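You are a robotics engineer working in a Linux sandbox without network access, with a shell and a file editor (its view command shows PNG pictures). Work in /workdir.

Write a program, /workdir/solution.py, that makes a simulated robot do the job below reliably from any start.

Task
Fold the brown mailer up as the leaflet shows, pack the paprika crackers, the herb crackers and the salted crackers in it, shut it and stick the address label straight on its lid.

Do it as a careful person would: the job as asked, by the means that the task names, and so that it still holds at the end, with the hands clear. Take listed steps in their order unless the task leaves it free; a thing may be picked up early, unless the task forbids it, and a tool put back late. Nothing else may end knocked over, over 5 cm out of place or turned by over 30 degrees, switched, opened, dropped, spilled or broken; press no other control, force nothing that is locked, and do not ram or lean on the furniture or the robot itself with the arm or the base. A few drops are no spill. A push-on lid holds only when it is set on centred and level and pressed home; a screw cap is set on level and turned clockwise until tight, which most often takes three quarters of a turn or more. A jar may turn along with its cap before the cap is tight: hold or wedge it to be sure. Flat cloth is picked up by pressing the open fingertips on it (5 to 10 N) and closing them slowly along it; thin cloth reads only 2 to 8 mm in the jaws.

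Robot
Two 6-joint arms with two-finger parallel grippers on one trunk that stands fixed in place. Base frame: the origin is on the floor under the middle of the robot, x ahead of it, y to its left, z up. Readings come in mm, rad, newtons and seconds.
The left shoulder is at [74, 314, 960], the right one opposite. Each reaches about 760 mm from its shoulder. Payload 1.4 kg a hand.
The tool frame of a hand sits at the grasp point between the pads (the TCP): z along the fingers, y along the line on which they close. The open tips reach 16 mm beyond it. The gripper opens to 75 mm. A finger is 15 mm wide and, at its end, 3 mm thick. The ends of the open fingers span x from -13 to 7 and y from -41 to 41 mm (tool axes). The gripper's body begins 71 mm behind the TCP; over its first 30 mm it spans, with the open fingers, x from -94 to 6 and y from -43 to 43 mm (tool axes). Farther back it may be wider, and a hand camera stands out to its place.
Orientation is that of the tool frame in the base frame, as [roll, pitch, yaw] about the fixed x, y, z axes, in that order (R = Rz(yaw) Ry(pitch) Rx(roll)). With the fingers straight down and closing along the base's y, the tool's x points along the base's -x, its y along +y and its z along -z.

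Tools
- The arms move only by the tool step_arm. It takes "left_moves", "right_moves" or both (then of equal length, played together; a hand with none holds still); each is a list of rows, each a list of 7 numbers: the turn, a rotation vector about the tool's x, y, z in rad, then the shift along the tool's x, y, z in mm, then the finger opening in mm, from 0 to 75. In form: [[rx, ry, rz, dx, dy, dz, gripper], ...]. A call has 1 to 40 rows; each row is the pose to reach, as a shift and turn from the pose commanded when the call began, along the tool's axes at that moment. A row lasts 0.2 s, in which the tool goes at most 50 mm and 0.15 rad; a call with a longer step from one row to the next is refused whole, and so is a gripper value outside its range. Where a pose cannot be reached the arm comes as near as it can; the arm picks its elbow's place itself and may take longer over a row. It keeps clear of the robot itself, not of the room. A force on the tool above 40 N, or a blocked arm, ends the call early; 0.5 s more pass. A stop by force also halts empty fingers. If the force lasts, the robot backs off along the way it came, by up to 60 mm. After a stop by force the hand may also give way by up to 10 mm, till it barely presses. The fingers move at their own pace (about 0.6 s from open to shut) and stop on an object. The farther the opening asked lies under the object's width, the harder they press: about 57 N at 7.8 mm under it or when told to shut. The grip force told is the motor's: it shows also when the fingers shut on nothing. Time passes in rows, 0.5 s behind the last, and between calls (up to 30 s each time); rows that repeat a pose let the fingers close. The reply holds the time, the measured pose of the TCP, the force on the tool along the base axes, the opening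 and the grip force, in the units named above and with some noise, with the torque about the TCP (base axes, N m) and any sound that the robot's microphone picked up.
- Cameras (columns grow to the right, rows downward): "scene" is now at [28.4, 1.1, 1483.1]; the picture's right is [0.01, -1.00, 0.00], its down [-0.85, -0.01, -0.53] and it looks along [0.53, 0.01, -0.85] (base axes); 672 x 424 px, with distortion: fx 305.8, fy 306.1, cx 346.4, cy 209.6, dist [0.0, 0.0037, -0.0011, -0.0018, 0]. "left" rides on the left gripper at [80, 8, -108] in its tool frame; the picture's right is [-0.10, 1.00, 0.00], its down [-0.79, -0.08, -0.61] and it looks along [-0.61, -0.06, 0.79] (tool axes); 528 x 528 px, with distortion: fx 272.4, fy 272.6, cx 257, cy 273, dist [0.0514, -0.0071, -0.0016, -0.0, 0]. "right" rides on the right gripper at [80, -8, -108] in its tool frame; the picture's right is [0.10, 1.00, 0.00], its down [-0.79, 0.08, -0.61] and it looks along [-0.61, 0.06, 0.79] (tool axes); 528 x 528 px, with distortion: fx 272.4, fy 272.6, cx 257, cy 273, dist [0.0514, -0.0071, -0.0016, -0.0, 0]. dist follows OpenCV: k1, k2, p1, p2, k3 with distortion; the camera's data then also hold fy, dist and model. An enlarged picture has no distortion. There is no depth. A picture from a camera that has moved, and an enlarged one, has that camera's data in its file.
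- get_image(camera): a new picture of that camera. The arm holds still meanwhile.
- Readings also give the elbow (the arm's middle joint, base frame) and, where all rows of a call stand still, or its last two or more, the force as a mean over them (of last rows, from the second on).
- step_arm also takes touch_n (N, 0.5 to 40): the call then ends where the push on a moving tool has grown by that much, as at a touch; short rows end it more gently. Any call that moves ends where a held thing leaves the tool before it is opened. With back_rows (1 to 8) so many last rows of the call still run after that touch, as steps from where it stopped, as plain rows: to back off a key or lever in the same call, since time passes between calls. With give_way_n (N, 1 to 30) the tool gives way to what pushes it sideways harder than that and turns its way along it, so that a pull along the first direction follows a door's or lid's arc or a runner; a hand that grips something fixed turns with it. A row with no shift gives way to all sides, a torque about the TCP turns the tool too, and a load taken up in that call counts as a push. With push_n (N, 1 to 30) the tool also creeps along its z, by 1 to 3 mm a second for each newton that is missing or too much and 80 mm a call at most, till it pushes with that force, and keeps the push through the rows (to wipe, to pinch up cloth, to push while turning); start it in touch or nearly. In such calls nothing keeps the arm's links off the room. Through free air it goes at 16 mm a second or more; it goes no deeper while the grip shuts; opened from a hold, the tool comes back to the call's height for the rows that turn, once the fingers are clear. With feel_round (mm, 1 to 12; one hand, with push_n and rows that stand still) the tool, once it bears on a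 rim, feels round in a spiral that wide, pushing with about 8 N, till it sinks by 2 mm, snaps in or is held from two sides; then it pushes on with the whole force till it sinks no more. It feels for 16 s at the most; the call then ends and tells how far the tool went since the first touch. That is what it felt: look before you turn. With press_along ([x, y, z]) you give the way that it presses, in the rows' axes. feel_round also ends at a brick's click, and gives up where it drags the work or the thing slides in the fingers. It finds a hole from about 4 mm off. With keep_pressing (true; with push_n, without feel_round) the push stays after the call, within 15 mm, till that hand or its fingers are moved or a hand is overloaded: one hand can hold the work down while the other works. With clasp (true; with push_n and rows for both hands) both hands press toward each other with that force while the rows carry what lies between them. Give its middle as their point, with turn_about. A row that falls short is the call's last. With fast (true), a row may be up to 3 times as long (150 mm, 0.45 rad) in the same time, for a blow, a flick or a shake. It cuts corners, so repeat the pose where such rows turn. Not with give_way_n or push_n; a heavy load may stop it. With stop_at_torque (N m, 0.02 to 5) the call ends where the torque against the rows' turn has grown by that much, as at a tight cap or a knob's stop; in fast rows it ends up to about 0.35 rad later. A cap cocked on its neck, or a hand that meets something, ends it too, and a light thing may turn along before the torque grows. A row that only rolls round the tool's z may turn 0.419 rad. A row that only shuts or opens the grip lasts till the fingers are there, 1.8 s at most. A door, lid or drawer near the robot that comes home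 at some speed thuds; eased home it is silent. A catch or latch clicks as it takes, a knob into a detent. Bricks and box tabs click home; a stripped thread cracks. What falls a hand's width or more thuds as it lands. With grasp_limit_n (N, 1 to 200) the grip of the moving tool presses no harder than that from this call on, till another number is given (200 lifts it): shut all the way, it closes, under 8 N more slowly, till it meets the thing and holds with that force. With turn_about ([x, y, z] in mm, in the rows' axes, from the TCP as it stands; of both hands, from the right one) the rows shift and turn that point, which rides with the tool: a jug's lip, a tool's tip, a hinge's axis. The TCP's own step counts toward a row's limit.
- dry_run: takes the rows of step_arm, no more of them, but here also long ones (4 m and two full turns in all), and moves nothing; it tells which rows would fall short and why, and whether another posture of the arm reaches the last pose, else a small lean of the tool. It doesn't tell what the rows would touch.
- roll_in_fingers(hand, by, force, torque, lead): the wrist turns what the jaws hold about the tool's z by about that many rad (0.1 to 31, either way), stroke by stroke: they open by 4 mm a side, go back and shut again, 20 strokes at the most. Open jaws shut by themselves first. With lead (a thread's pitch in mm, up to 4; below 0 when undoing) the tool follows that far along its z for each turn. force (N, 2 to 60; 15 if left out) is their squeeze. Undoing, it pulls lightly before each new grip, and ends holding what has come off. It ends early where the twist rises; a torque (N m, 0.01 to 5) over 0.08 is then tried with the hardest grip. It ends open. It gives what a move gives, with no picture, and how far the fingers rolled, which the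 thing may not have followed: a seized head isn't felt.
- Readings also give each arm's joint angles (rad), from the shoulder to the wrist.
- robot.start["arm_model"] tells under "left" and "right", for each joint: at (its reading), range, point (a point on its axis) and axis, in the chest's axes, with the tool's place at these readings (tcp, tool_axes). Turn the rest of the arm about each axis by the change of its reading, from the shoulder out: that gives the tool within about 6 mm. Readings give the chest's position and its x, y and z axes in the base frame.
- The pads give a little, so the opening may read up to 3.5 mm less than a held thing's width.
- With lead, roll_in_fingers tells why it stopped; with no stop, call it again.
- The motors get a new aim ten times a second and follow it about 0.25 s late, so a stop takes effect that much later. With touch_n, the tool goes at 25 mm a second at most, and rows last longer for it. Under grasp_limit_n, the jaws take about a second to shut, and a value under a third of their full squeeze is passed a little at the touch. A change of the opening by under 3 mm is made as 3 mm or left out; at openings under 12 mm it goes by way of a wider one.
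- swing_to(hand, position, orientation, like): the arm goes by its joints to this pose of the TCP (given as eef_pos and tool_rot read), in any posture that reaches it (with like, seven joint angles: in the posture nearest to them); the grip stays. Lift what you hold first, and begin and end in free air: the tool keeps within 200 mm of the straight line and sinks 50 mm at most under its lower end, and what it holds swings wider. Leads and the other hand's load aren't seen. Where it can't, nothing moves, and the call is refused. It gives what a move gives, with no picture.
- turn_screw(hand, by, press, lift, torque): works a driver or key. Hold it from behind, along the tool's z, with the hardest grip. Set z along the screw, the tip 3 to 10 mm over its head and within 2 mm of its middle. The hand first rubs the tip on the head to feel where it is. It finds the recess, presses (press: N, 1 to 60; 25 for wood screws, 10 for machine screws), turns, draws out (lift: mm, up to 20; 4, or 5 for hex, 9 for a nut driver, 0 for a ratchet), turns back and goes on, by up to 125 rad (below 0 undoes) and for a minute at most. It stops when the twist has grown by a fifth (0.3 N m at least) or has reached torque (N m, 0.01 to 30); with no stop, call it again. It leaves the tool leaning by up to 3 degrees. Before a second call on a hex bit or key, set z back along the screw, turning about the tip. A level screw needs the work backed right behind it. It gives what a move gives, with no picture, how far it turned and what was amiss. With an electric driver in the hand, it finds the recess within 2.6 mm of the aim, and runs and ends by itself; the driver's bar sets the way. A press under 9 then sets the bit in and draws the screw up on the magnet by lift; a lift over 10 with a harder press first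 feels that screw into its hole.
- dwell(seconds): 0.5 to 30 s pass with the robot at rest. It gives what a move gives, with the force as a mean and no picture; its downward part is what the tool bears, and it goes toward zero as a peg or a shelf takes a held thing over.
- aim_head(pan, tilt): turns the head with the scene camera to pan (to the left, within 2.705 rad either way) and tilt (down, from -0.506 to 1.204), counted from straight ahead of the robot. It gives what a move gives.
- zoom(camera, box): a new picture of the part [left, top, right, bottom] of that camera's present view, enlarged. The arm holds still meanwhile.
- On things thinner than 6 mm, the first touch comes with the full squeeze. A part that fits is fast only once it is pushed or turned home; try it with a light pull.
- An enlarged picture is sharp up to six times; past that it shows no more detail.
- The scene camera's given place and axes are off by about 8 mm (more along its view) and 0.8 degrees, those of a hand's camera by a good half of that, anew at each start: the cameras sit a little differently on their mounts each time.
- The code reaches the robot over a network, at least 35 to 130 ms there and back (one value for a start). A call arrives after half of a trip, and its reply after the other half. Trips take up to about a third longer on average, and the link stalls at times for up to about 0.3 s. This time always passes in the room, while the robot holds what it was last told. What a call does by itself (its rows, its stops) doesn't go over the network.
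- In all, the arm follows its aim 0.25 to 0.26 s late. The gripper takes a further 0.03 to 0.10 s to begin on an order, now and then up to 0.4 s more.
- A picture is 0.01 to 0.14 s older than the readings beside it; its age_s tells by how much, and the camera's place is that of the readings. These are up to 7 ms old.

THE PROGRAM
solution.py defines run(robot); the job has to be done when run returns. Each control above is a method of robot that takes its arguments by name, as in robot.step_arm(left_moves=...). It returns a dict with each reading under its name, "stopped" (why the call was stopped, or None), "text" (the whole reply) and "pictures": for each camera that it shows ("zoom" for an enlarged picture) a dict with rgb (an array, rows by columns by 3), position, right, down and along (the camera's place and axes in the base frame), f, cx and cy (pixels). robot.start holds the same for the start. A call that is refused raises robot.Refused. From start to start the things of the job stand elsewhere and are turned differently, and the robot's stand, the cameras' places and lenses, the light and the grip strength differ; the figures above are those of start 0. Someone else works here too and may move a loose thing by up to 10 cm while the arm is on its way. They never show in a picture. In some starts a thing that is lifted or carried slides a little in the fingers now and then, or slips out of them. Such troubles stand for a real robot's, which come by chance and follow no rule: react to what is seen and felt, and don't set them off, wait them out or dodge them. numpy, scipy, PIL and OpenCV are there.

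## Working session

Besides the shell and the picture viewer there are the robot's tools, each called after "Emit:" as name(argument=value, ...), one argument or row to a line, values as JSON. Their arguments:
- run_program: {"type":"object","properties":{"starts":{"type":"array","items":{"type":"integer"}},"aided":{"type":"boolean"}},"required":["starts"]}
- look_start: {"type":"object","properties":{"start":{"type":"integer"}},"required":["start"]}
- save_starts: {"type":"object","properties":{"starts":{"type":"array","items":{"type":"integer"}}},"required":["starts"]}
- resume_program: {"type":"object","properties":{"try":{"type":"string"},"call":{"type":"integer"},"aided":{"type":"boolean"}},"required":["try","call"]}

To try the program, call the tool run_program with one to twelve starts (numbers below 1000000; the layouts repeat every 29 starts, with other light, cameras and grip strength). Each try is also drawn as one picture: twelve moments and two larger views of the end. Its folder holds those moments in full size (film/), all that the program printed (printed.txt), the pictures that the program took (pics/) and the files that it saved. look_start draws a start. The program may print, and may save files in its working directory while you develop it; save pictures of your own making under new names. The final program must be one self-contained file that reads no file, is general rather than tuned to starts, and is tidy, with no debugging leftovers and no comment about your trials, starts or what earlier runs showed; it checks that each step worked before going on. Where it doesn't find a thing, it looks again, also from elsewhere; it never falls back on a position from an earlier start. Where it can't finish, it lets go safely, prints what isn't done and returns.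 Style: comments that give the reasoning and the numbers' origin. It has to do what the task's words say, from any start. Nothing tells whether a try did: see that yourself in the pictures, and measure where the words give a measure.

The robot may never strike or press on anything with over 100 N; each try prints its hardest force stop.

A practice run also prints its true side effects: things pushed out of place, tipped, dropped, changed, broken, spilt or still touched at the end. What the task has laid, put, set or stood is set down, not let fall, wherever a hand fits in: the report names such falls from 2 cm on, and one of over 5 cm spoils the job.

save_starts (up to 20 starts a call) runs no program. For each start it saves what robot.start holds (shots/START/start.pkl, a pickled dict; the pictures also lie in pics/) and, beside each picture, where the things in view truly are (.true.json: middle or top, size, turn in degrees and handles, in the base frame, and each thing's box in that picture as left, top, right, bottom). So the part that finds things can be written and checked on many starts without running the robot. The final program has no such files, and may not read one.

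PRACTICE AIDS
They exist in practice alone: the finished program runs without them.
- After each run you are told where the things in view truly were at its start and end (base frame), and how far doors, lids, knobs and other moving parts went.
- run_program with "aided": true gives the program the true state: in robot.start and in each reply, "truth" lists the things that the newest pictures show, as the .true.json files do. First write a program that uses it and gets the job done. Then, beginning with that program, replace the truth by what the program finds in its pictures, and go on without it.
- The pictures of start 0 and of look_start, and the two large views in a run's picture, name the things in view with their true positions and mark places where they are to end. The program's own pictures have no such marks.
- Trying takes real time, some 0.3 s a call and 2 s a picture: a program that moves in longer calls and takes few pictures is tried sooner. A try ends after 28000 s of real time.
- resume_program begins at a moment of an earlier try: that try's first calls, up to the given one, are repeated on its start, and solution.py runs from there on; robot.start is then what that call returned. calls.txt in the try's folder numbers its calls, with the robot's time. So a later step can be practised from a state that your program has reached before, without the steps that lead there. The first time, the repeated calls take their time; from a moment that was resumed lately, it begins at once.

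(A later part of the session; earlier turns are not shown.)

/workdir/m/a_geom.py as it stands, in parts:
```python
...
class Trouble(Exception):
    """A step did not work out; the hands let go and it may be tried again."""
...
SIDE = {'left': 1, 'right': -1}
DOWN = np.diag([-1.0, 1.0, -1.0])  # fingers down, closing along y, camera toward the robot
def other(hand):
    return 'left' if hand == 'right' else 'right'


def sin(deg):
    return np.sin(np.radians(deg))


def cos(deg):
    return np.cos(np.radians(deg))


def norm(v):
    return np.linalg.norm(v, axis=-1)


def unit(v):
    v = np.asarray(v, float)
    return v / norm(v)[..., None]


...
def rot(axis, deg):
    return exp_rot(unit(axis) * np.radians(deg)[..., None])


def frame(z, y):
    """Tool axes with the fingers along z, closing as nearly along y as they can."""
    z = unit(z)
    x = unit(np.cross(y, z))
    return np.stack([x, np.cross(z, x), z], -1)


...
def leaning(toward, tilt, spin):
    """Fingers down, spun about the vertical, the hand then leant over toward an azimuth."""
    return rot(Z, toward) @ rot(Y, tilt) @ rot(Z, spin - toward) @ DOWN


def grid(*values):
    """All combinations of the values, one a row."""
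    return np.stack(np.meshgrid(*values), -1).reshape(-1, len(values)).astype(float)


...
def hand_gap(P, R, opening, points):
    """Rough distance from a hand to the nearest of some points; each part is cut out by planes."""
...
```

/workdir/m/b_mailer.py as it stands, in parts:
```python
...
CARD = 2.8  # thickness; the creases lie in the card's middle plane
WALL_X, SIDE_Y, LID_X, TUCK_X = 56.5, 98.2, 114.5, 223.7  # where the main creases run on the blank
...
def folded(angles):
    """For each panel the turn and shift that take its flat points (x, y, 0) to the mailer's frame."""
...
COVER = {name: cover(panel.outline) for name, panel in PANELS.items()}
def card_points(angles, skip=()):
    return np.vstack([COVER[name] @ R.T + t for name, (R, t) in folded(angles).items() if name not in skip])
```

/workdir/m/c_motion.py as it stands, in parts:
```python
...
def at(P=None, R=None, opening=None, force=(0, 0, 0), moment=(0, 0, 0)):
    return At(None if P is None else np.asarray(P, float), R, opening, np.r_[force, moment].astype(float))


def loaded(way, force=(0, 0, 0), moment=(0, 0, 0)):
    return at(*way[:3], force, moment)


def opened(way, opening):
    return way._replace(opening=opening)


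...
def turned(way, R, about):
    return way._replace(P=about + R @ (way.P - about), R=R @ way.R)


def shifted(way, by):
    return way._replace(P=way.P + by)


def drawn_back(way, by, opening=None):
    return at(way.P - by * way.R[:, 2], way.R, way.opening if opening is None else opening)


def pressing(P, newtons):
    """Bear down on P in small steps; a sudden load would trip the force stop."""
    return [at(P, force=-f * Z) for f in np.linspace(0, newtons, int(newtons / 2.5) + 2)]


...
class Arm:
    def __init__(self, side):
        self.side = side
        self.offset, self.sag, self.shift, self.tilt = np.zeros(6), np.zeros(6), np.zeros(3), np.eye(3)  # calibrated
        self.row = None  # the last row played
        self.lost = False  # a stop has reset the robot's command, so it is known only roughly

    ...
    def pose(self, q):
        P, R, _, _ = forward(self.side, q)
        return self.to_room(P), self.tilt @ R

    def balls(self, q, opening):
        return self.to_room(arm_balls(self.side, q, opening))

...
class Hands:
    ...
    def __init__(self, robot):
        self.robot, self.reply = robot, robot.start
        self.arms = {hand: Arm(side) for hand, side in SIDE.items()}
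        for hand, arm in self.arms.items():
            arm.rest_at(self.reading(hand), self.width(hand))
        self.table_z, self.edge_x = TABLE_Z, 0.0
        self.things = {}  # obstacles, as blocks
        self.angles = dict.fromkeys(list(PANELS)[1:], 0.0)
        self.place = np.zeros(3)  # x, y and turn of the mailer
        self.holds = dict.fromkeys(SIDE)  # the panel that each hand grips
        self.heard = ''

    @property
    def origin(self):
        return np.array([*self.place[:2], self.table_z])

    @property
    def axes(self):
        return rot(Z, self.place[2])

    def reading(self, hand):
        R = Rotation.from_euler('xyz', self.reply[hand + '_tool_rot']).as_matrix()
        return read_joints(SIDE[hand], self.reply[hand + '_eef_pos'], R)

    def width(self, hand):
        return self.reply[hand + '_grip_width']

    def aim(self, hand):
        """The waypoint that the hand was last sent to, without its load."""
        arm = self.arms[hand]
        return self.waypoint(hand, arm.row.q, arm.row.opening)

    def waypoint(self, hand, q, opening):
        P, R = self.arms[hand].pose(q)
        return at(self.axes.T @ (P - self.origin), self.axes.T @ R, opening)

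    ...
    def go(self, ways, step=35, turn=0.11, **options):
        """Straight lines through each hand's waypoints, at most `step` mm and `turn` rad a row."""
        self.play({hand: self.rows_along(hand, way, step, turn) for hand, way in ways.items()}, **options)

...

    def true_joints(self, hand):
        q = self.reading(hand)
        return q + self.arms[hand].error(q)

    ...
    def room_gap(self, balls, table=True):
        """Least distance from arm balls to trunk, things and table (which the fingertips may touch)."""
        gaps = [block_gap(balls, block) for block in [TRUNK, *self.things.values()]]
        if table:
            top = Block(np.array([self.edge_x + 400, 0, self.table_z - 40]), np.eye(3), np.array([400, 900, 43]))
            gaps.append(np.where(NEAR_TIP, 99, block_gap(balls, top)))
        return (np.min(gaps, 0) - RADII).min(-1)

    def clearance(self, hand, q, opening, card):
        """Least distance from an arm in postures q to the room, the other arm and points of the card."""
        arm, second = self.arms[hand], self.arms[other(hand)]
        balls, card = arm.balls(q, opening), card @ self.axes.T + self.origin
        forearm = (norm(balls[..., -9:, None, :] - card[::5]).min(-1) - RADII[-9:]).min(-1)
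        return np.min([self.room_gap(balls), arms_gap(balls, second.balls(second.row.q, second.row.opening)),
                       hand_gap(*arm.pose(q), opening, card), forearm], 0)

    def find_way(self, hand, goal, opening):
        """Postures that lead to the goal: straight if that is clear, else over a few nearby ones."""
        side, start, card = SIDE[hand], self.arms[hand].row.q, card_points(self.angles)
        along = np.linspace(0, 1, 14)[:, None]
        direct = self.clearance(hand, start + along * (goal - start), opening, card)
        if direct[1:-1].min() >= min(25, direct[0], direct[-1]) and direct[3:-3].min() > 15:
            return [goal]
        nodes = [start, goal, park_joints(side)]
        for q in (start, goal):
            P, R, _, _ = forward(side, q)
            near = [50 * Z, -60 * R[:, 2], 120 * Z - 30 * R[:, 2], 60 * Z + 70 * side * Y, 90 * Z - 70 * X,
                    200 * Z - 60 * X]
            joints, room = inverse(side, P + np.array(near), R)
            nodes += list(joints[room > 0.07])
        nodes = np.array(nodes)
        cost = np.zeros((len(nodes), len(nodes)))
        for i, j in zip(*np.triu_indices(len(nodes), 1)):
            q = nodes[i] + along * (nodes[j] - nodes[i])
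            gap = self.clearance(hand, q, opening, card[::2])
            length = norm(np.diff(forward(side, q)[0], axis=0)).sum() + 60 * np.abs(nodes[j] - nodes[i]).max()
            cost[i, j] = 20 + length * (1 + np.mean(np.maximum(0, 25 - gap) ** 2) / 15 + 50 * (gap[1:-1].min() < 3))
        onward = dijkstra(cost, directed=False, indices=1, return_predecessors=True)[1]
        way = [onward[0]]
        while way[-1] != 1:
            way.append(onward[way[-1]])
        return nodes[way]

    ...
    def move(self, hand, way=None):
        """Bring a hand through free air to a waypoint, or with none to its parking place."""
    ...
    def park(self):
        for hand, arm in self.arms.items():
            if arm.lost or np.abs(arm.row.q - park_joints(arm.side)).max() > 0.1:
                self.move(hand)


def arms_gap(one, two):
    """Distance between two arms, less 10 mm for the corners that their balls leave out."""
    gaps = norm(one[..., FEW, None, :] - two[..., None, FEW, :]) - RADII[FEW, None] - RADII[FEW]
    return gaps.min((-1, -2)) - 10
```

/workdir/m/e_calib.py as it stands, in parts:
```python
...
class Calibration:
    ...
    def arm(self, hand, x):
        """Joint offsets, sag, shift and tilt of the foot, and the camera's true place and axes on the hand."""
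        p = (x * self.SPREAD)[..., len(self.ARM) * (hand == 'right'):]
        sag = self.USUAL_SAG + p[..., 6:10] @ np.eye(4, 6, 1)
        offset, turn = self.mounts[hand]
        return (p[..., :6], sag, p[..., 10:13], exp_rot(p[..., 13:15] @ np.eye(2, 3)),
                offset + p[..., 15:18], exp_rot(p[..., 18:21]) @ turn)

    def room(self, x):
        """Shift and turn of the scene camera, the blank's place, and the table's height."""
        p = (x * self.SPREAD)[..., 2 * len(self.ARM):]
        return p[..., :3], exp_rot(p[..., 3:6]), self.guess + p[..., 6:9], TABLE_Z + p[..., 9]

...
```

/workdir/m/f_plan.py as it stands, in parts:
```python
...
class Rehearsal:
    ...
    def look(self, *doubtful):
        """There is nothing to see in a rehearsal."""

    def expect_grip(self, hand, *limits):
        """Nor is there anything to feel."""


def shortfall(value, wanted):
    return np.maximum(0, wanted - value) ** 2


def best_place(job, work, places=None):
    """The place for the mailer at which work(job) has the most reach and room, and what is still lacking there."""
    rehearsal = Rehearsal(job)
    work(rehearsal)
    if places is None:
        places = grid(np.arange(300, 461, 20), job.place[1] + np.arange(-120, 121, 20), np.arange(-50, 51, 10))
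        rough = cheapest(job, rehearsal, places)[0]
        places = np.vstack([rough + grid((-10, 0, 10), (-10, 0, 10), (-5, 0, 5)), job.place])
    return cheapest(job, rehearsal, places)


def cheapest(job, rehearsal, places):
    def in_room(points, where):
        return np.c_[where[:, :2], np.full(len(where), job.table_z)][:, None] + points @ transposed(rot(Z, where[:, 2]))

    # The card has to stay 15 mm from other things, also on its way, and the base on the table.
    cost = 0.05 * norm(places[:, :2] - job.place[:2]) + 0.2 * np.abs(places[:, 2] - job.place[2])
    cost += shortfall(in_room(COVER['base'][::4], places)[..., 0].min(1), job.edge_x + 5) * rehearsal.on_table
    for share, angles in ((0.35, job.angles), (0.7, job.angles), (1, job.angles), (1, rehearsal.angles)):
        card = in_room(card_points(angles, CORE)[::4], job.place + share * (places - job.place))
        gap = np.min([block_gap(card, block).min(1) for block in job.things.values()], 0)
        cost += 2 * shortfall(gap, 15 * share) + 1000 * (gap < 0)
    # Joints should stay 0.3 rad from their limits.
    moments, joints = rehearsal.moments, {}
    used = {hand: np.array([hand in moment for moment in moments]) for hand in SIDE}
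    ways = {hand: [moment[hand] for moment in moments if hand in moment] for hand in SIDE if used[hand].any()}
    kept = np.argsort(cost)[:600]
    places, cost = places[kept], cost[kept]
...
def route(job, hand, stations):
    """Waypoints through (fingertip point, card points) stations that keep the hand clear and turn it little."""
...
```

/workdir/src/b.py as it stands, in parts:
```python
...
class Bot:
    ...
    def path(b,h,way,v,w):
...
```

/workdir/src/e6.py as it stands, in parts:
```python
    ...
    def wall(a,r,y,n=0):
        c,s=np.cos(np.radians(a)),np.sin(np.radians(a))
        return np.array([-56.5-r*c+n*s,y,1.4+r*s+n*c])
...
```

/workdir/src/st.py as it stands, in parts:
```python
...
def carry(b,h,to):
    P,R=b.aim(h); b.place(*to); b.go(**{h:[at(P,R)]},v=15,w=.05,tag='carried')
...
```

```bash
cd /workdir && python3 - <<'E'
s=open('m/c_motion.py').read()
s=s.replace("        self.lost = False  # a stop","        self.burden = 0.0  # radius of what the hand carries\n        self.lost = False  # a stop")
s=s.replace("        self.holds = dict.fromkeys(SIDE)","        self.pitch = 0.0  # by this the mailer is tipped up about its back crease\n        self.holds = dict.fromkeys(SIDE)")
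s=s.replace('''    def reading(self, hand):''','''    @property
    def edge_line(self):
        """A point of the table's edge and its direction, in the mailer's frame."""
        return self.axes[0] * (self.edge_x - self.place[0]), self.axes[1]

    def card(self):
        return (card_points(self.angles) - WALL_X * X) @ rot(Y, self.pitch).T + WALL_X * X

    def reading(self, hand):''')
s=s.replace("self.arms[hand].row.q, card_points(self.angles)","self.arms[hand].row.q, self.card()")
s=s.replace('''        return np.min([self.room_gap(balls), arms_gap(balls, second.balls(second.row.q, second.row.opening)),
                       hand_gap(*arm.pose(q), opening, card), forearm], 0)
''','''        P, R = arm.pose(q)
        gaps = [self.room_gap(balls), arms_gap(balls, second.balls(second.row.q, second.row.opening)),
                hand_gap(P, R, opening, card), forearm]
        if arm.burden:
            gaps.append(norm(P[..., None, :] - card).min(-1) - arm.burden)
        return np.min(gaps, 0)
''')
s=s.replace('''    def true_joints(self, hand):''','''    def carry(self, hand, place, way=None):
        """Slide the mailer to a new place, by the hand that holds it at this waypoint."""
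        way, steps = way or self.aim(hand), np.linspace(self.place - place, 0, 4)[1:]
        self.place = np.array(place)
        self.go({hand: [shifted(turned(way, rot(Z, turn), 0), [x, y, 0] @ self.axes) for x, y, turn in steps]}, 15, 0.05)

    def true_joints(self, hand):''')
open('m/c_motion.py','w').write(s)
s=open('m/f_plan.py').read()
a=s.index("    if places is None:"); b=s.index("def cheapest(")
s=s[:a]+'''    if places is not None:
        return cheapest(job, rehearsal, places)

    def on_table(where):
        return where[where[:, 0] - WALL_X * cos(where[:, 2]) - SIDE_Y * np.abs(sin(where[:, 2])) > job.edge_x]
    places = grid(np.arange(300, 481, 20), job.place[1] + np.arange(-120, 121, 20), np.arange(-50, 51, 10))
    rough = cheapest(job, rehearsal, on_table(places))[0]
    return cheapest(job, rehearsal, on_table(np.vstack([rough + grid((-10, 0, 10), (-10, 0, 10), (-5, 0, 5)), job.place])))


'''+s[b:]
s=s.replace("    cost += shortfall(in_room(COVER['base'][::4], places)[..., 0].min(1), job.edge_x + 5) * rehearsal.on_table\n","")
s=s.replace("also on its way, and the base on the table.","also on its way.").replace("card_points(angles, CORE)[::4]","card_points(angles, ['base'])[::4]")
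open('m/f_plan.py','w').write(s)
E
cat > m/g_walls.py <<'E'
# ------------------------------------------------------------------ grips

OVERHANG_AT = 45.0  # the table's edge lies this far in front of the base's middle when the blank is see-sawed


def wall_axes(end, angle):
    """Crease point, direction up the wall and inward normal of the front (-1) or the back (1) wall."""
    return (np.array([end * WALL_X, 0, CARD / 2]), np.array([end * cos(angle), 0, sin(angle)]),
            np.array([-end * sin(angle), 0, cos(angle)]))


def wall_grip(hand, end, angle, y=45, lean=30, height=30):
    """Over a wall's top edge, the hand leaning to its own side."""
    s = SIDE[hand]
    crease, up, inward = wall_axes(end, angle)
    return at(crease + s * y * Y + height * up, frame(-cos(lean) * up - s * sin(lean) * Y, s * inward), 0)


def lid_grip(hand, panel, angles, up, y, slant, off=0):
    """On the lid or one of its flaps, `up` from the lid's crease; the fingers slant from that direction to the side."""
    s = SIDE[hand]
    R, t = folded({'back': 90, **angles})[panel]
    return at(R @ [LID_X + up, s * y, off] + t, frame(R @ [-cos(slant), -s * sin(slant), 0], -s * R[:, 2]), 0)


def take(job, hand, way, panel, opening=36, back=50, limits=()):
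    """Come along the fingers' line with open jaws and grip a panel."""
    job.move(hand, drawn_back(way, back, opening))
    job.go({hand: [opened(way, opening)] + [way] * 3}, 15)
    job.expect_grip(hand, *limits)
    job.holds[hand] = panel


def let_go(job, hand, opening=30, back=50):
    way = job.aim(hand)
    job.go({hand: [way] + [opened(way, opening)] * 2 + [drawn_back(way, back, opening)]}, 20)
    job.holds[hand] = None


def bear(job, hand, newtons=10):
    """The mailer weighs 0.6 N; it only stays put while a hand bears down on it."""
    job.go({hand: pressing(None, newtons)})


def bring(job, work):
    """Carry the mailer, by the hand that holds it, to where some work goes best."""
    place = best_place(job, work)[0]
    if np.abs(place - job.place).max() > 1:
        job.carry(next(hand for hand in SIDE if job.holds[hand]), place)


def bring_and(job, work):
    bring(job, work)
    work(job)


def take_front(job, hand):
    job.look('front')
    crease, up, _ = wall_axes(-1, job.angles['front'])
    way = wall_grip(hand, -1, 82)  # nearly upright: a hand in line with the leaning wall would come too near the trunk
    take(job, hand, shifted(way, (45 * up - 45 * wall_axes(-1, 82)[1]) * X), 'front', 44)
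    job.go({hand: [wall_grip(hand, -1, 85)]}, 10)
    job.angles['front'] = 85


def hold_front(job, hand):
    """Have this hand hold the front wall, taking over from the other one if need be."""
    def take_over(job):
        let_go(job, other(hand))
        job.move(other(hand))
        take_front(job, hand)
    if 'front' not in job.holds.values():
        job.release()
        lack = {h: best_place(job, lambda job: take_front(job, h), job.place[None])[1] for h in SIDE}
        take_front(job, hand if lack[hand] < lack[other(hand)] + 100 else other(hand))
    if not job.holds[hand]:
        bring_and(job, take_over)


# ------------------------------------------------------------------ front and back walls

def wing_grip(hand, back, droop):
    """On a lid wing with the back wall at an angle; `droop` keeps the hand's body above the card's plane."""
    return lid_grip(hand, hand + ' wing', {'back': back, hand + ' wing': droop}, 56, 100, 75)


def push_out(job, hand):
    """No finger gets under flat card, so both hands push the blank by its side flaps till it overhangs the table."""
    def behind(x, z, force=(0, 0, 0)):
        return {h: [at([x, s * 188, z], rot(Y, -12) @ DOWN, 0, force)] for h, s in SIDE.items()}
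    x = max(job.edge_x + OVERHANG_AT, 292)  # any nearer, and the trunk is in the way
    if job.place[0] < x + 8:
        return
    places = grid(x, job.place[1] + np.array([-0.2, 0, 0.2]) * (job.place[0] - x), np.arange(-12, 13, 4))
    place = best_place(job, lambda job: grip_blank(job, hand), places)[0]
    for h, ways in behind(70, 50).items():
        job.move(h, ways[0])
    job.expect_unmoved()
    job.go(behind(70, 12))
    job.go(behind(70, 1, -2 * Z), 3)
    job.go(behind(60, 1, (-1.5, 0, -2)), 4)
    job.place = place
    job.go(behind(60, 1, (-1.5, 0, -2)), 12)
    job.go(behind(68, 15))
    job.go(behind(75, 60))


def grip_blank(job, hand):
    """One hand see-saws the overhang, which lifts the lid's end; the other grips a wing there."""
    helper, s = other(hand), SIDE[hand]
    point, axis = job.edge_line
    finger = at([-98, -s * 30, CARD], rot(Y, 22) @ rot(X, s * 15) @ rot(Z, s * 90) @ DOWN, 0)

    def seesaw(by):
        return at(turned(finger, rot(axis, -by), point).P, force=-1.2 * Z)
    grip = turned(wing_grip(hand, 0, 28), rot(axis, -22), point)
    job.move(hand, drawn_back(grip, 60, 60))
    job.move(helper, shifted(finger, 40 * Z))
    job.go({helper: [shifted(finger, 8 * Z)]}, 15)
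    job.go({helper: [finger, seesaw(11), seesaw(21)]}, 5)
    job.go({hand: [opened(grip, 60)] + [grip] * 3}, 20)
    job.expect_grip(hand)
    job.holds[hand] = hand + ' wing'
    job.go({helper: [at(seesaw(15).P + 15 * Z), shifted(finger, 60 * Z)]}, 20)


def dangling(way, pitch):
    """With the blank's front edge on the table and its far end lifted."""
    return turned(way, rot(Y, -pitch), -114 * X)


def lid_fork(hand, back, droop, force=1.4, opening=24, up=66, y=70):
    """Open jaws round the lid's edge: they push it without fighting the crease's own path."""
    crease, along, inward = wall_axes(1, back)
    P = crease + (LID_X - WALL_X + up) * along + SIDE[hand] * y * Y + (opening - CARD) / 2 * inward
    return at(P, wing_grip(hand, back, droop).R, opening, force * inward)


def crease_back(job, hand):
    """The helper presses the base down while the wing is raised, and the back wall's crease gives way."""
    helper, s = other(hand), SIDE[hand]
    finger = at([0, -s * 25, 3], rot(Y, -18) @ rot(X, s * 25) @ rot(Z, s * 90) @ DOWN, 0)
    job.go({hand: [dangling(wing_grip(hand, 0, 28), 15)]})
    job.move(helper, shifted(finger, 80 * Z))
    job.go({helper: [shifted(finger, 38 * Z)]}, 15)
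    job.go({helper: [at(dangling(finger, pitch).P, force=-f * Z)
                     for pitch, f in ((12, 1), (8, 3), (4, 4), (0, 5), (0, 9), (0, 13))],
            hand: [loaded(dangling(wing_grip(hand, back, 28), pitch), f * wall_axes(1, back)[2], -0.08 * f * Y)
                   for pitch, back, f in ((15, 0, 0), (10, 10, 1), (5, 21, 1), (0, 33, 1))]}, 10)
    job.angles.update({'back': 24, 'lid': 8, hand + ' wing': 28})
    job.look()
    job.holds[hand] = None
    job.go({hand: [lid_fork(hand, 36, 22, y=88), lid_fork(hand, 38, 18)]}, 12)
    job.go({hand: [lid_fork(hand, 60, 14), lid_fork(hand, 90, 8), lid_fork(hand, 65, 15, 0.5), lid_fork(hand, 42, 22, 0)]})
    job.angles.update({'back': 44, 'lid': 2, hand + ' wing': 8})
    job.go({helper: [job.aim(helper), shifted(finger, 20 * Z)]})


def overfold_back(job, hand):
    """The lid sweeps over the base, so the helper holds the side flap down instead."""
    helper, s = other(hand), SIDE[hand]
    flap = at([-12, -s * 178, 3], rot(X, s * 22) @ rot(Z, s * 90) @ DOWN, 64)
    job.move(helper, shifted(flap, 25 * Z))
    job.go({helper: [shifted(flap, 8 * Z)]})
    job.go({helper: pressing(flap.P, 15)}, 4)
    job.go({hand: [lid_fork(hand, *way, up=76) for way in ((65, 15, 0.7), (90, 5), (115, -3), (141, -8))]})
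    job.go({hand: [lid_fork(hand, 115, -3, 0.7), lid_fork(hand, 90, 8, 0.3), lid_fork(hand, 61, 20, 0, 36, y=105)]})
    job.go({helper: [flap, shifted(flap, 50 * Z)], hand: [drawn_back(job.aim(hand), 55)]}, 20)
    job.angles.update({'back': 61, 'lid': 0})


def raise_back(job):
    job.release()
    job.park()
    job.look_afresh()
    hand = job.lead = 'left' if job.place[1] < 0 else 'right'  # the far hand has more room at the lid
    if job.angles['back'] < 15:
        push_out(job, hand)
        job.look()
        if job.place[0] > max(job.edge_x + OVERHANG_AT, 292) + 15:
            raise Trouble('the blank does not overhang the table')
        grip_blank(job, hand)
        job.carry(hand, best_place(job, lambda job: (crease_back(job, hand), overfold_back(job, hand)))[0],
                  dangling(wing_grip(hand, 0, 28), 15))
        crease_back(job, hand)
    else:
        fork = lid_fork(hand, job.angles['back'], 22, 0, 44)
        fork = shifted(fork, -20 * wall_axes(1, job.angles['back'])[2])
        job.move(hand, drawn_back(fork, 90))
        job.go({hand: [fork]}, 20)
    overfold_back(job, hand)
    job.look('back')


def front_grip(hand, front, pitch=0):
    return turned(wall_grip(hand, -1, front, 60, 38), rot(Y, pitch), WALL_X * X)


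def lift_front(job, hand):
    """Pushing the creased back wall down by its wing tips the base up, and the other hand can grip the front wall."""
    helper, back = other(hand), job.angles['back']
    job.go({hand: [loaded(wing_grip(hand, *way), -Z) for way in ((45, 25), (back - 39, 28))]})
    job.pitch, job.angles['back'] = 33, back - 6
    # The hand stands at 20 degrees to the flat wall, as its wrist cannot turn further.
    take(job, helper, shifted(front_grip(helper, 20, 36), -12 * wall_axes(-1, 56)[2]), 'front', 56, 60)
    let_go(job, hand, 24, 70)
    job.move(hand)
    job.go({helper: [loaded(front_grip(helper, *way), moment=0.2 * Y) for way in ((30, 30), (45, 20), (62, 10), (80, 0))]},
           20)
    job.pitch = 0
    job.angles.update(front=80, back=back)


def overfold_front(job, hand):
    job.go({hand: [loaded(front_grip(hand, front), -2.5 * Z, 0.2 * Y) for front in np.linspace(90, 134, 5)]})
    job.go({hand: [front_grip(hand, front) for front in (120, 105, 90, 76)]})
    job.angles['front'] = 68


def raise_front(job):
    hand = job.lead
    if job.angles['front'] < 25:
        job.release()
        take(job, hand, wing_grip(hand, job.angles['back'], 20), hand + ' wing', back=60)
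        bring_and(job, lambda job: lift_front(job, hand))
    else:
        hold_front(job, other(hand))
    bring_and(job, lambda job: overfold_front(job, other(hand)))
    bring(job, lambda job: job.go({other(hand): [wall_grip(other(hand), -1, 82)]}))
    let_go(job, other(hand))
    job.look('front')


E
cat > m/h_sides.py <<'E'
# ------------------------------------------------------------------ ears and side walls

def push_ear(job, hand, ear):
    """A fingertip sweeps the ear to 155 degrees, from where it springs back to about 78."""
    s, x = SIDE[hand], 74.5 if 'back' in ear else -74.5
    flat = ['base', ear] + [f'{h} {part}' for h in SIDE for part in ('outer', 'top', 'inner')
                            if job.angles[h + ' outer'] < 10]

    def station(angle, behind=5, aside=(0, 0, 0)):
        angles = {**job.angles, ear: angle}
        R, t = folded(angles)[ear]
        P = np.maximum(R @ [x, s * 133, -behind] + t, [-np.inf, -np.inf, 15]) + aside
        return P, np.vstack([card_points(angles, flat), (COVER[ear] + 10 * Z) @ R.T + t])
    ways = route(job, hand, [station(0, 26, (0, s * 40, 40)), station(0, 24)]
                 + [station(angle) for angle in (0, 25, 50, 75, 100, 120, 140, 155, 130, 100)]
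                 + [station(85, 18), station(85, 18, (0, s * 30, 30))])
    job.move(hand, ways[0])
    job.go({hand: ways[1:10]}, 12)
    job.go({hand: ways[10:]}, 20)
    job.angles[ear] = 76


def fold_ears(job, hand):
    def typical_poses(job):
        for x, y, z, toward, tilt, spin in ((80, 173, 60, 80, 40, 10), (75, 133, 20, 80, 45, 10), (35, 70, 25, 135, 55, 25),
                                            (-70, 133, 20, 120, 55, -80), (-30, 65, 20, 85, 55, -90)):
            job.move(hand, at([x, s * y, z], leaning(s * toward, tilt, s * spin), 0))
    s, ears = SIDE[hand], (hand + ' back ear', hand + ' front ear')
    hold_front(job, other(hand))
    bring(job, typical_poses)
    bear(job, other(hand))
    for ear in ears:
        job.look(*ears)
        if job.angles[ear] < EAR_IN:
            push_ear(job, hand, ear)
    job.move(hand)
    job.look(*ears)


def flap_point(s, angle, behind=3):
    """Just outside a side flap that stands at this angle, 102 mm from its crease."""
    return np.array([0, s * (SIDE_Y + 102 * cos(angle) + behind * sin(angle)),
                     CARD / 2 + 102 * sin(angle) - behind * cos(angle)])


def lift_flap(job, hand):
    """The holder rolls the mailer so that a fingertip gets under the side flap, which then creases it."""
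    s, holder = SIDE[hand], other(hand)
    job.look()
    level, R = job.aim(holder), rot(X, -s * 48) @ rot(Y, -15) @ DOWN
    job.move(hand, at([0, s * 250, 80], R, 0))
    job.go({holder: [turned(level, rot(X, s * 11), -s * 110 * Y)]})
    job.go({hand: [at([0, s * y, z]) for y, z in ((242, 45), (232, 9), (198, 9))]}, 15)
    job.go({hand: [at(flap_point(s, angle, 5)) for angle in (15, 25, 35)], holder: pressing(level.P, 6)[1:]}
           | {holder: [level, at(force=-3 * Z), at(force=-6 * Z)]}, 20)
    job.go({hand: [at(flap_point(s, angle, 5)) for angle in (45, 60, 75, 90, 98)]}, 15)
    job.go({hand: [at(flap_point(s, angle, 5)) for angle in (85, 70, 55, 42)] + [at([0, s * 220, 85])]}, 25)
    job.angles[hand + ' outer'] = 42


def raise_flap(job, hand):
    hold_front(job, other(hand))
    bring_and(job, lambda job: lift_flap(job, hand))
    job.move(hand)
    job.look(hand + ' outer')


def straddle(s, P, tilt, opening, force=(0, 0, 0), lean=30):
    """Jaws across a side wall, the inner fingertip at P."""
    R = rot(X, -s * tilt) @ rot(Y, -lean) @ DOWN
    return at(P + R[:, 1] * s * opening / 2 - 5 * X, R, opening, force)


def inner_point(s, angle, x=0):
    """On the inner wall, as it rolls over the top of the upright outer one."""
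    return np.array([x, s * (96 - 45 * sin(angle) + 3 * cos(angle)), 60 + 45 * cos(angle) + 3 * sin(angle)])


def inward_and_down(s, angle):
    return -2.5 * np.array([0, s * cos(angle), sin(angle)])


def stand_flap_up(job, hand, ahead=0):
    """Push the flap upright; the jaws open on the way, for the outer finger will back the wall."""
    s, start = SIDE[hand], job.angles[hand + ' outer'] - 12

    def push(angle, tilt, opening):
        return straddle(s, flap_point(s, angle), tilt, opening, lean=15 + min(angle, 90) / 6)
    job.move(hand, drawn_back(push(start, 48, 0), 50))
    job.go({hand: [push(start, 48, 0)]}, 20)
    job.go({hand: [shifted(push(angle, tilt, opening), -X * min(ahead, angle - 30)) for angle, tilt, opening in (
        (50, 40, 0), (62, 35, 14), (70, 35, 28), (78, 35, 42), (86, 35, 56), (92, 35, 56))]}, 15)


def fold_inner_down(job, hand):
    """The inner finger takes the inner wall down while the outer one holds the outer wall against it."""
    s = SIDE[hand]
    job.go({hand: [straddle(s, np.array([0, s * y, z]), tilt, (outside - y) / cos(tilt), -2 * Z) for y, z, tilt, outside in (
        (54, 46, 8, 106), (59, 36, 5, 104), (65, 26, 2, 102), (69, 22, 0, 102), (73, 20, 0, 102), (77, 19, 0, 102))]}, 5)


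def seat(job, hand):
    """Squeeze the double wall flat, then drag the inner wall down by friction till its tabs click into the base."""
    s = SIDE[hand]

    def pinch(z, opening, newtons=0):
        return at([-5, s * 94, z], None, opening, -newtons * Z)
    job.go({hand: [pinch(15, 0)] * 6 + [pinch(17, 7)] * 4})
    job.go({hand: [pinch(13, 7, 12)] * 3 + [pinch(10, 7, 16)] * 4}, 3)
    job.go({hand: [pinch(14, 7)] * 2 + [pinch(14, 14)] * 2 + [pinch(14, 36)] * 2 + [pinch(85, 36)]})
    job.angles.update({hand + ' ' + part: 90 for part in ('outer', 'top', 'inner', 'front ear', 'back ear')},
                      front=87, back=87)
    # The wall's top still slopes; pressing on it sends the tabs right home.
    top = np.array([-10, s * 93, 59])
    job.go({hand: [at(top + 21 * Z, rot(Y, -15) @ rot(Z, s * 45) @ DOWN, 0), at(top + 9 * Z)]})
    job.go({hand: pressing(top, 16) + [at(force=-16 * Z)]}, 3)
    job.go({hand: [at(top + 3 * Z)] * 2 + [at(top + 40 * Z)]}, 15)


def pull_lid_upright(job, hand):
    """Hold the lid, and with it the back wall upright and the base down."""
    back = job.angles['back']
    grip = wall_grip(hand, 1, back, 72, 62, 105)
    grip = grip._replace(R=rot(Y, min(0, back - 78)) @ grip.R)  # the hand cannot lean back as far as the lid does
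    take(job, hand, grip, 'lid', 70, 90)
    foot = (grip.P - 105 * wall_axes(1, max(back, 78))[1]) * [1, 0, 1]
    job.go({hand: [loaded(shifted(turned(grip, rot(Y, share * (max(back, 78) - 91)), foot), wall_axes(1, 0)[0] - foot), -f * Z)
                   for share, f in ((0.3, 2), (0.6, 4), (1, 6), (1, 8))]}, 5)
    job.angles['back'] = 87
    job.look()


def roll_first_side(job, hand):
    """The front wall still leans, and its ear lies under the inner wall's way; so the free finger pushes it upright."""
    s = SIDE[hand]

    def twist(angle, x, second, heading, push=0):
        first, second = inner_point(s, angle, x), np.multiply(second, [1, s, 1])
        y, z = unit(second - first), np.multiply(heading, [1, s, 1])
        opening = min(75, norm(second - first))
        return at(first + y * opening / 2, frame(z - y * (y @ z), s * y), opening, inward_and_down(s, angle) + push * X)
    pull_lid_upright(job, other(hand))
    stand_flap_up(job, hand, 28)
    job.go({hand: [twist(15, -35, (-70, 142, 72), (0.5, -0.5, -0.7)), twist(30, -35, (-95, 110, 72), (0.5, -0.4, -0.7)),
                   twist(50, -35, (-103, 84, 68), (0.4, -0.3, -0.8)), twist(75, -35, (-103, 72, 46), (0.4, -0.25, -0.8))]},
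           10)
    job.go({hand: [twist(75, -18, (-52, 78, 46), (0.5, -0.25, -0.8), 2.5), twist(88, -18, (-52, 78, 43), (0.5, -0.2, -0.8), 2.5),
                   twist(100, -18, (-52, 78, 40), (0.5, -0.1, -0.9), 2.5)]}, 6)
    job.go({hand: [twist(100, -22, (-72, 84, 42), (0.5, -0.1, -0.9)), twist(100, -22, (-68, 108, 42), (0.5, -0.1, -0.9)),
                   twist(100, -18, (-36, 121, 42), (0.5, -0.15, -0.85)), twist(100, -5, (-5, 110, 45), (0.5, -0.15, -0.85))]},
           12)
    fold_inner_down(job, hand)
    seat(job, hand)


def take_side(job, hand):
    take(job, hand, at([-8, SIDE[hand] * 95, 28], rot(Y, -25) @ DOWN, 0), 'side', 40, 60, (6.5, 13))


def roll_second_side(job, hand):
    s = SIDE[hand]
    bear(job, other(hand))
    job.look(hand + ' outer')
    stand_flap_up(job, hand)
    job.go({hand: [straddle(s, inner_point(s, angle), 35 - angle / 4, 56, inward_and_down(s, angle))
                   for angle in (15, 30, 45, 60, 75, 90, 100)]}, 10)
    fold_inner_down(job, hand)
    seat(job, hand)


def roll_side(job):
    """Roll one more side wall over; the first is the one that has more room."""
    todo = [hand for hand in SIDE if not job.rolled(hand)]
    job.heard = ''
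    if len(todo) == 2:
        if 'front' not in job.holds.values():
            hold_front(job, job.lead)
        holder = 'left' if job.holds['left'] else 'right'

        def work(job, hand):
            let_go(job, holder)
            job.move(holder)
            job.look('back', hand + ' outer')
            roll_first_side(job, hand)
        plans = {hand: best_place(job, lambda job: work(job, hand)) for hand in SIDE}
        hand = min(SIDE, key=lambda hand: plans[hand][1])
        job.carry(holder, plans[hand][0])
        work(job, hand)
    else:
        hand = todo[0]
        if job.holds[other(hand)] != 'side':
            if job.holds[other(hand)]:
                job.release()
            take_side(job, other(hand))
        if job.holds[hand]:
            let_go(job, hand, 60, 80)
            job.move(hand)
        bring_and(job, lambda job: roll_second_side(job, hand))
    job.clicked[hand] = 'click' in job.heard
    job.look(hand + ' outer', hand + ' top')


E
python3 - <<'E'
s=open('/workdir/m/h_sides.py').read()
s=s.replace('''for angle in (15, 25, 35)], holder: pressing(level.P, 6)[1:]}
           | {holder: [level, at(force=-3 * Z), at(force=-6 * Z)]}, 20)''','''for angle in (15, 25, 35)],
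            holder: [level, at(force=-3 * Z), at(force=-6 * Z)]}, 20)''')
open('/workdir/m/h_sides.py','w').write(s)
E
```

```text
(no output)
```

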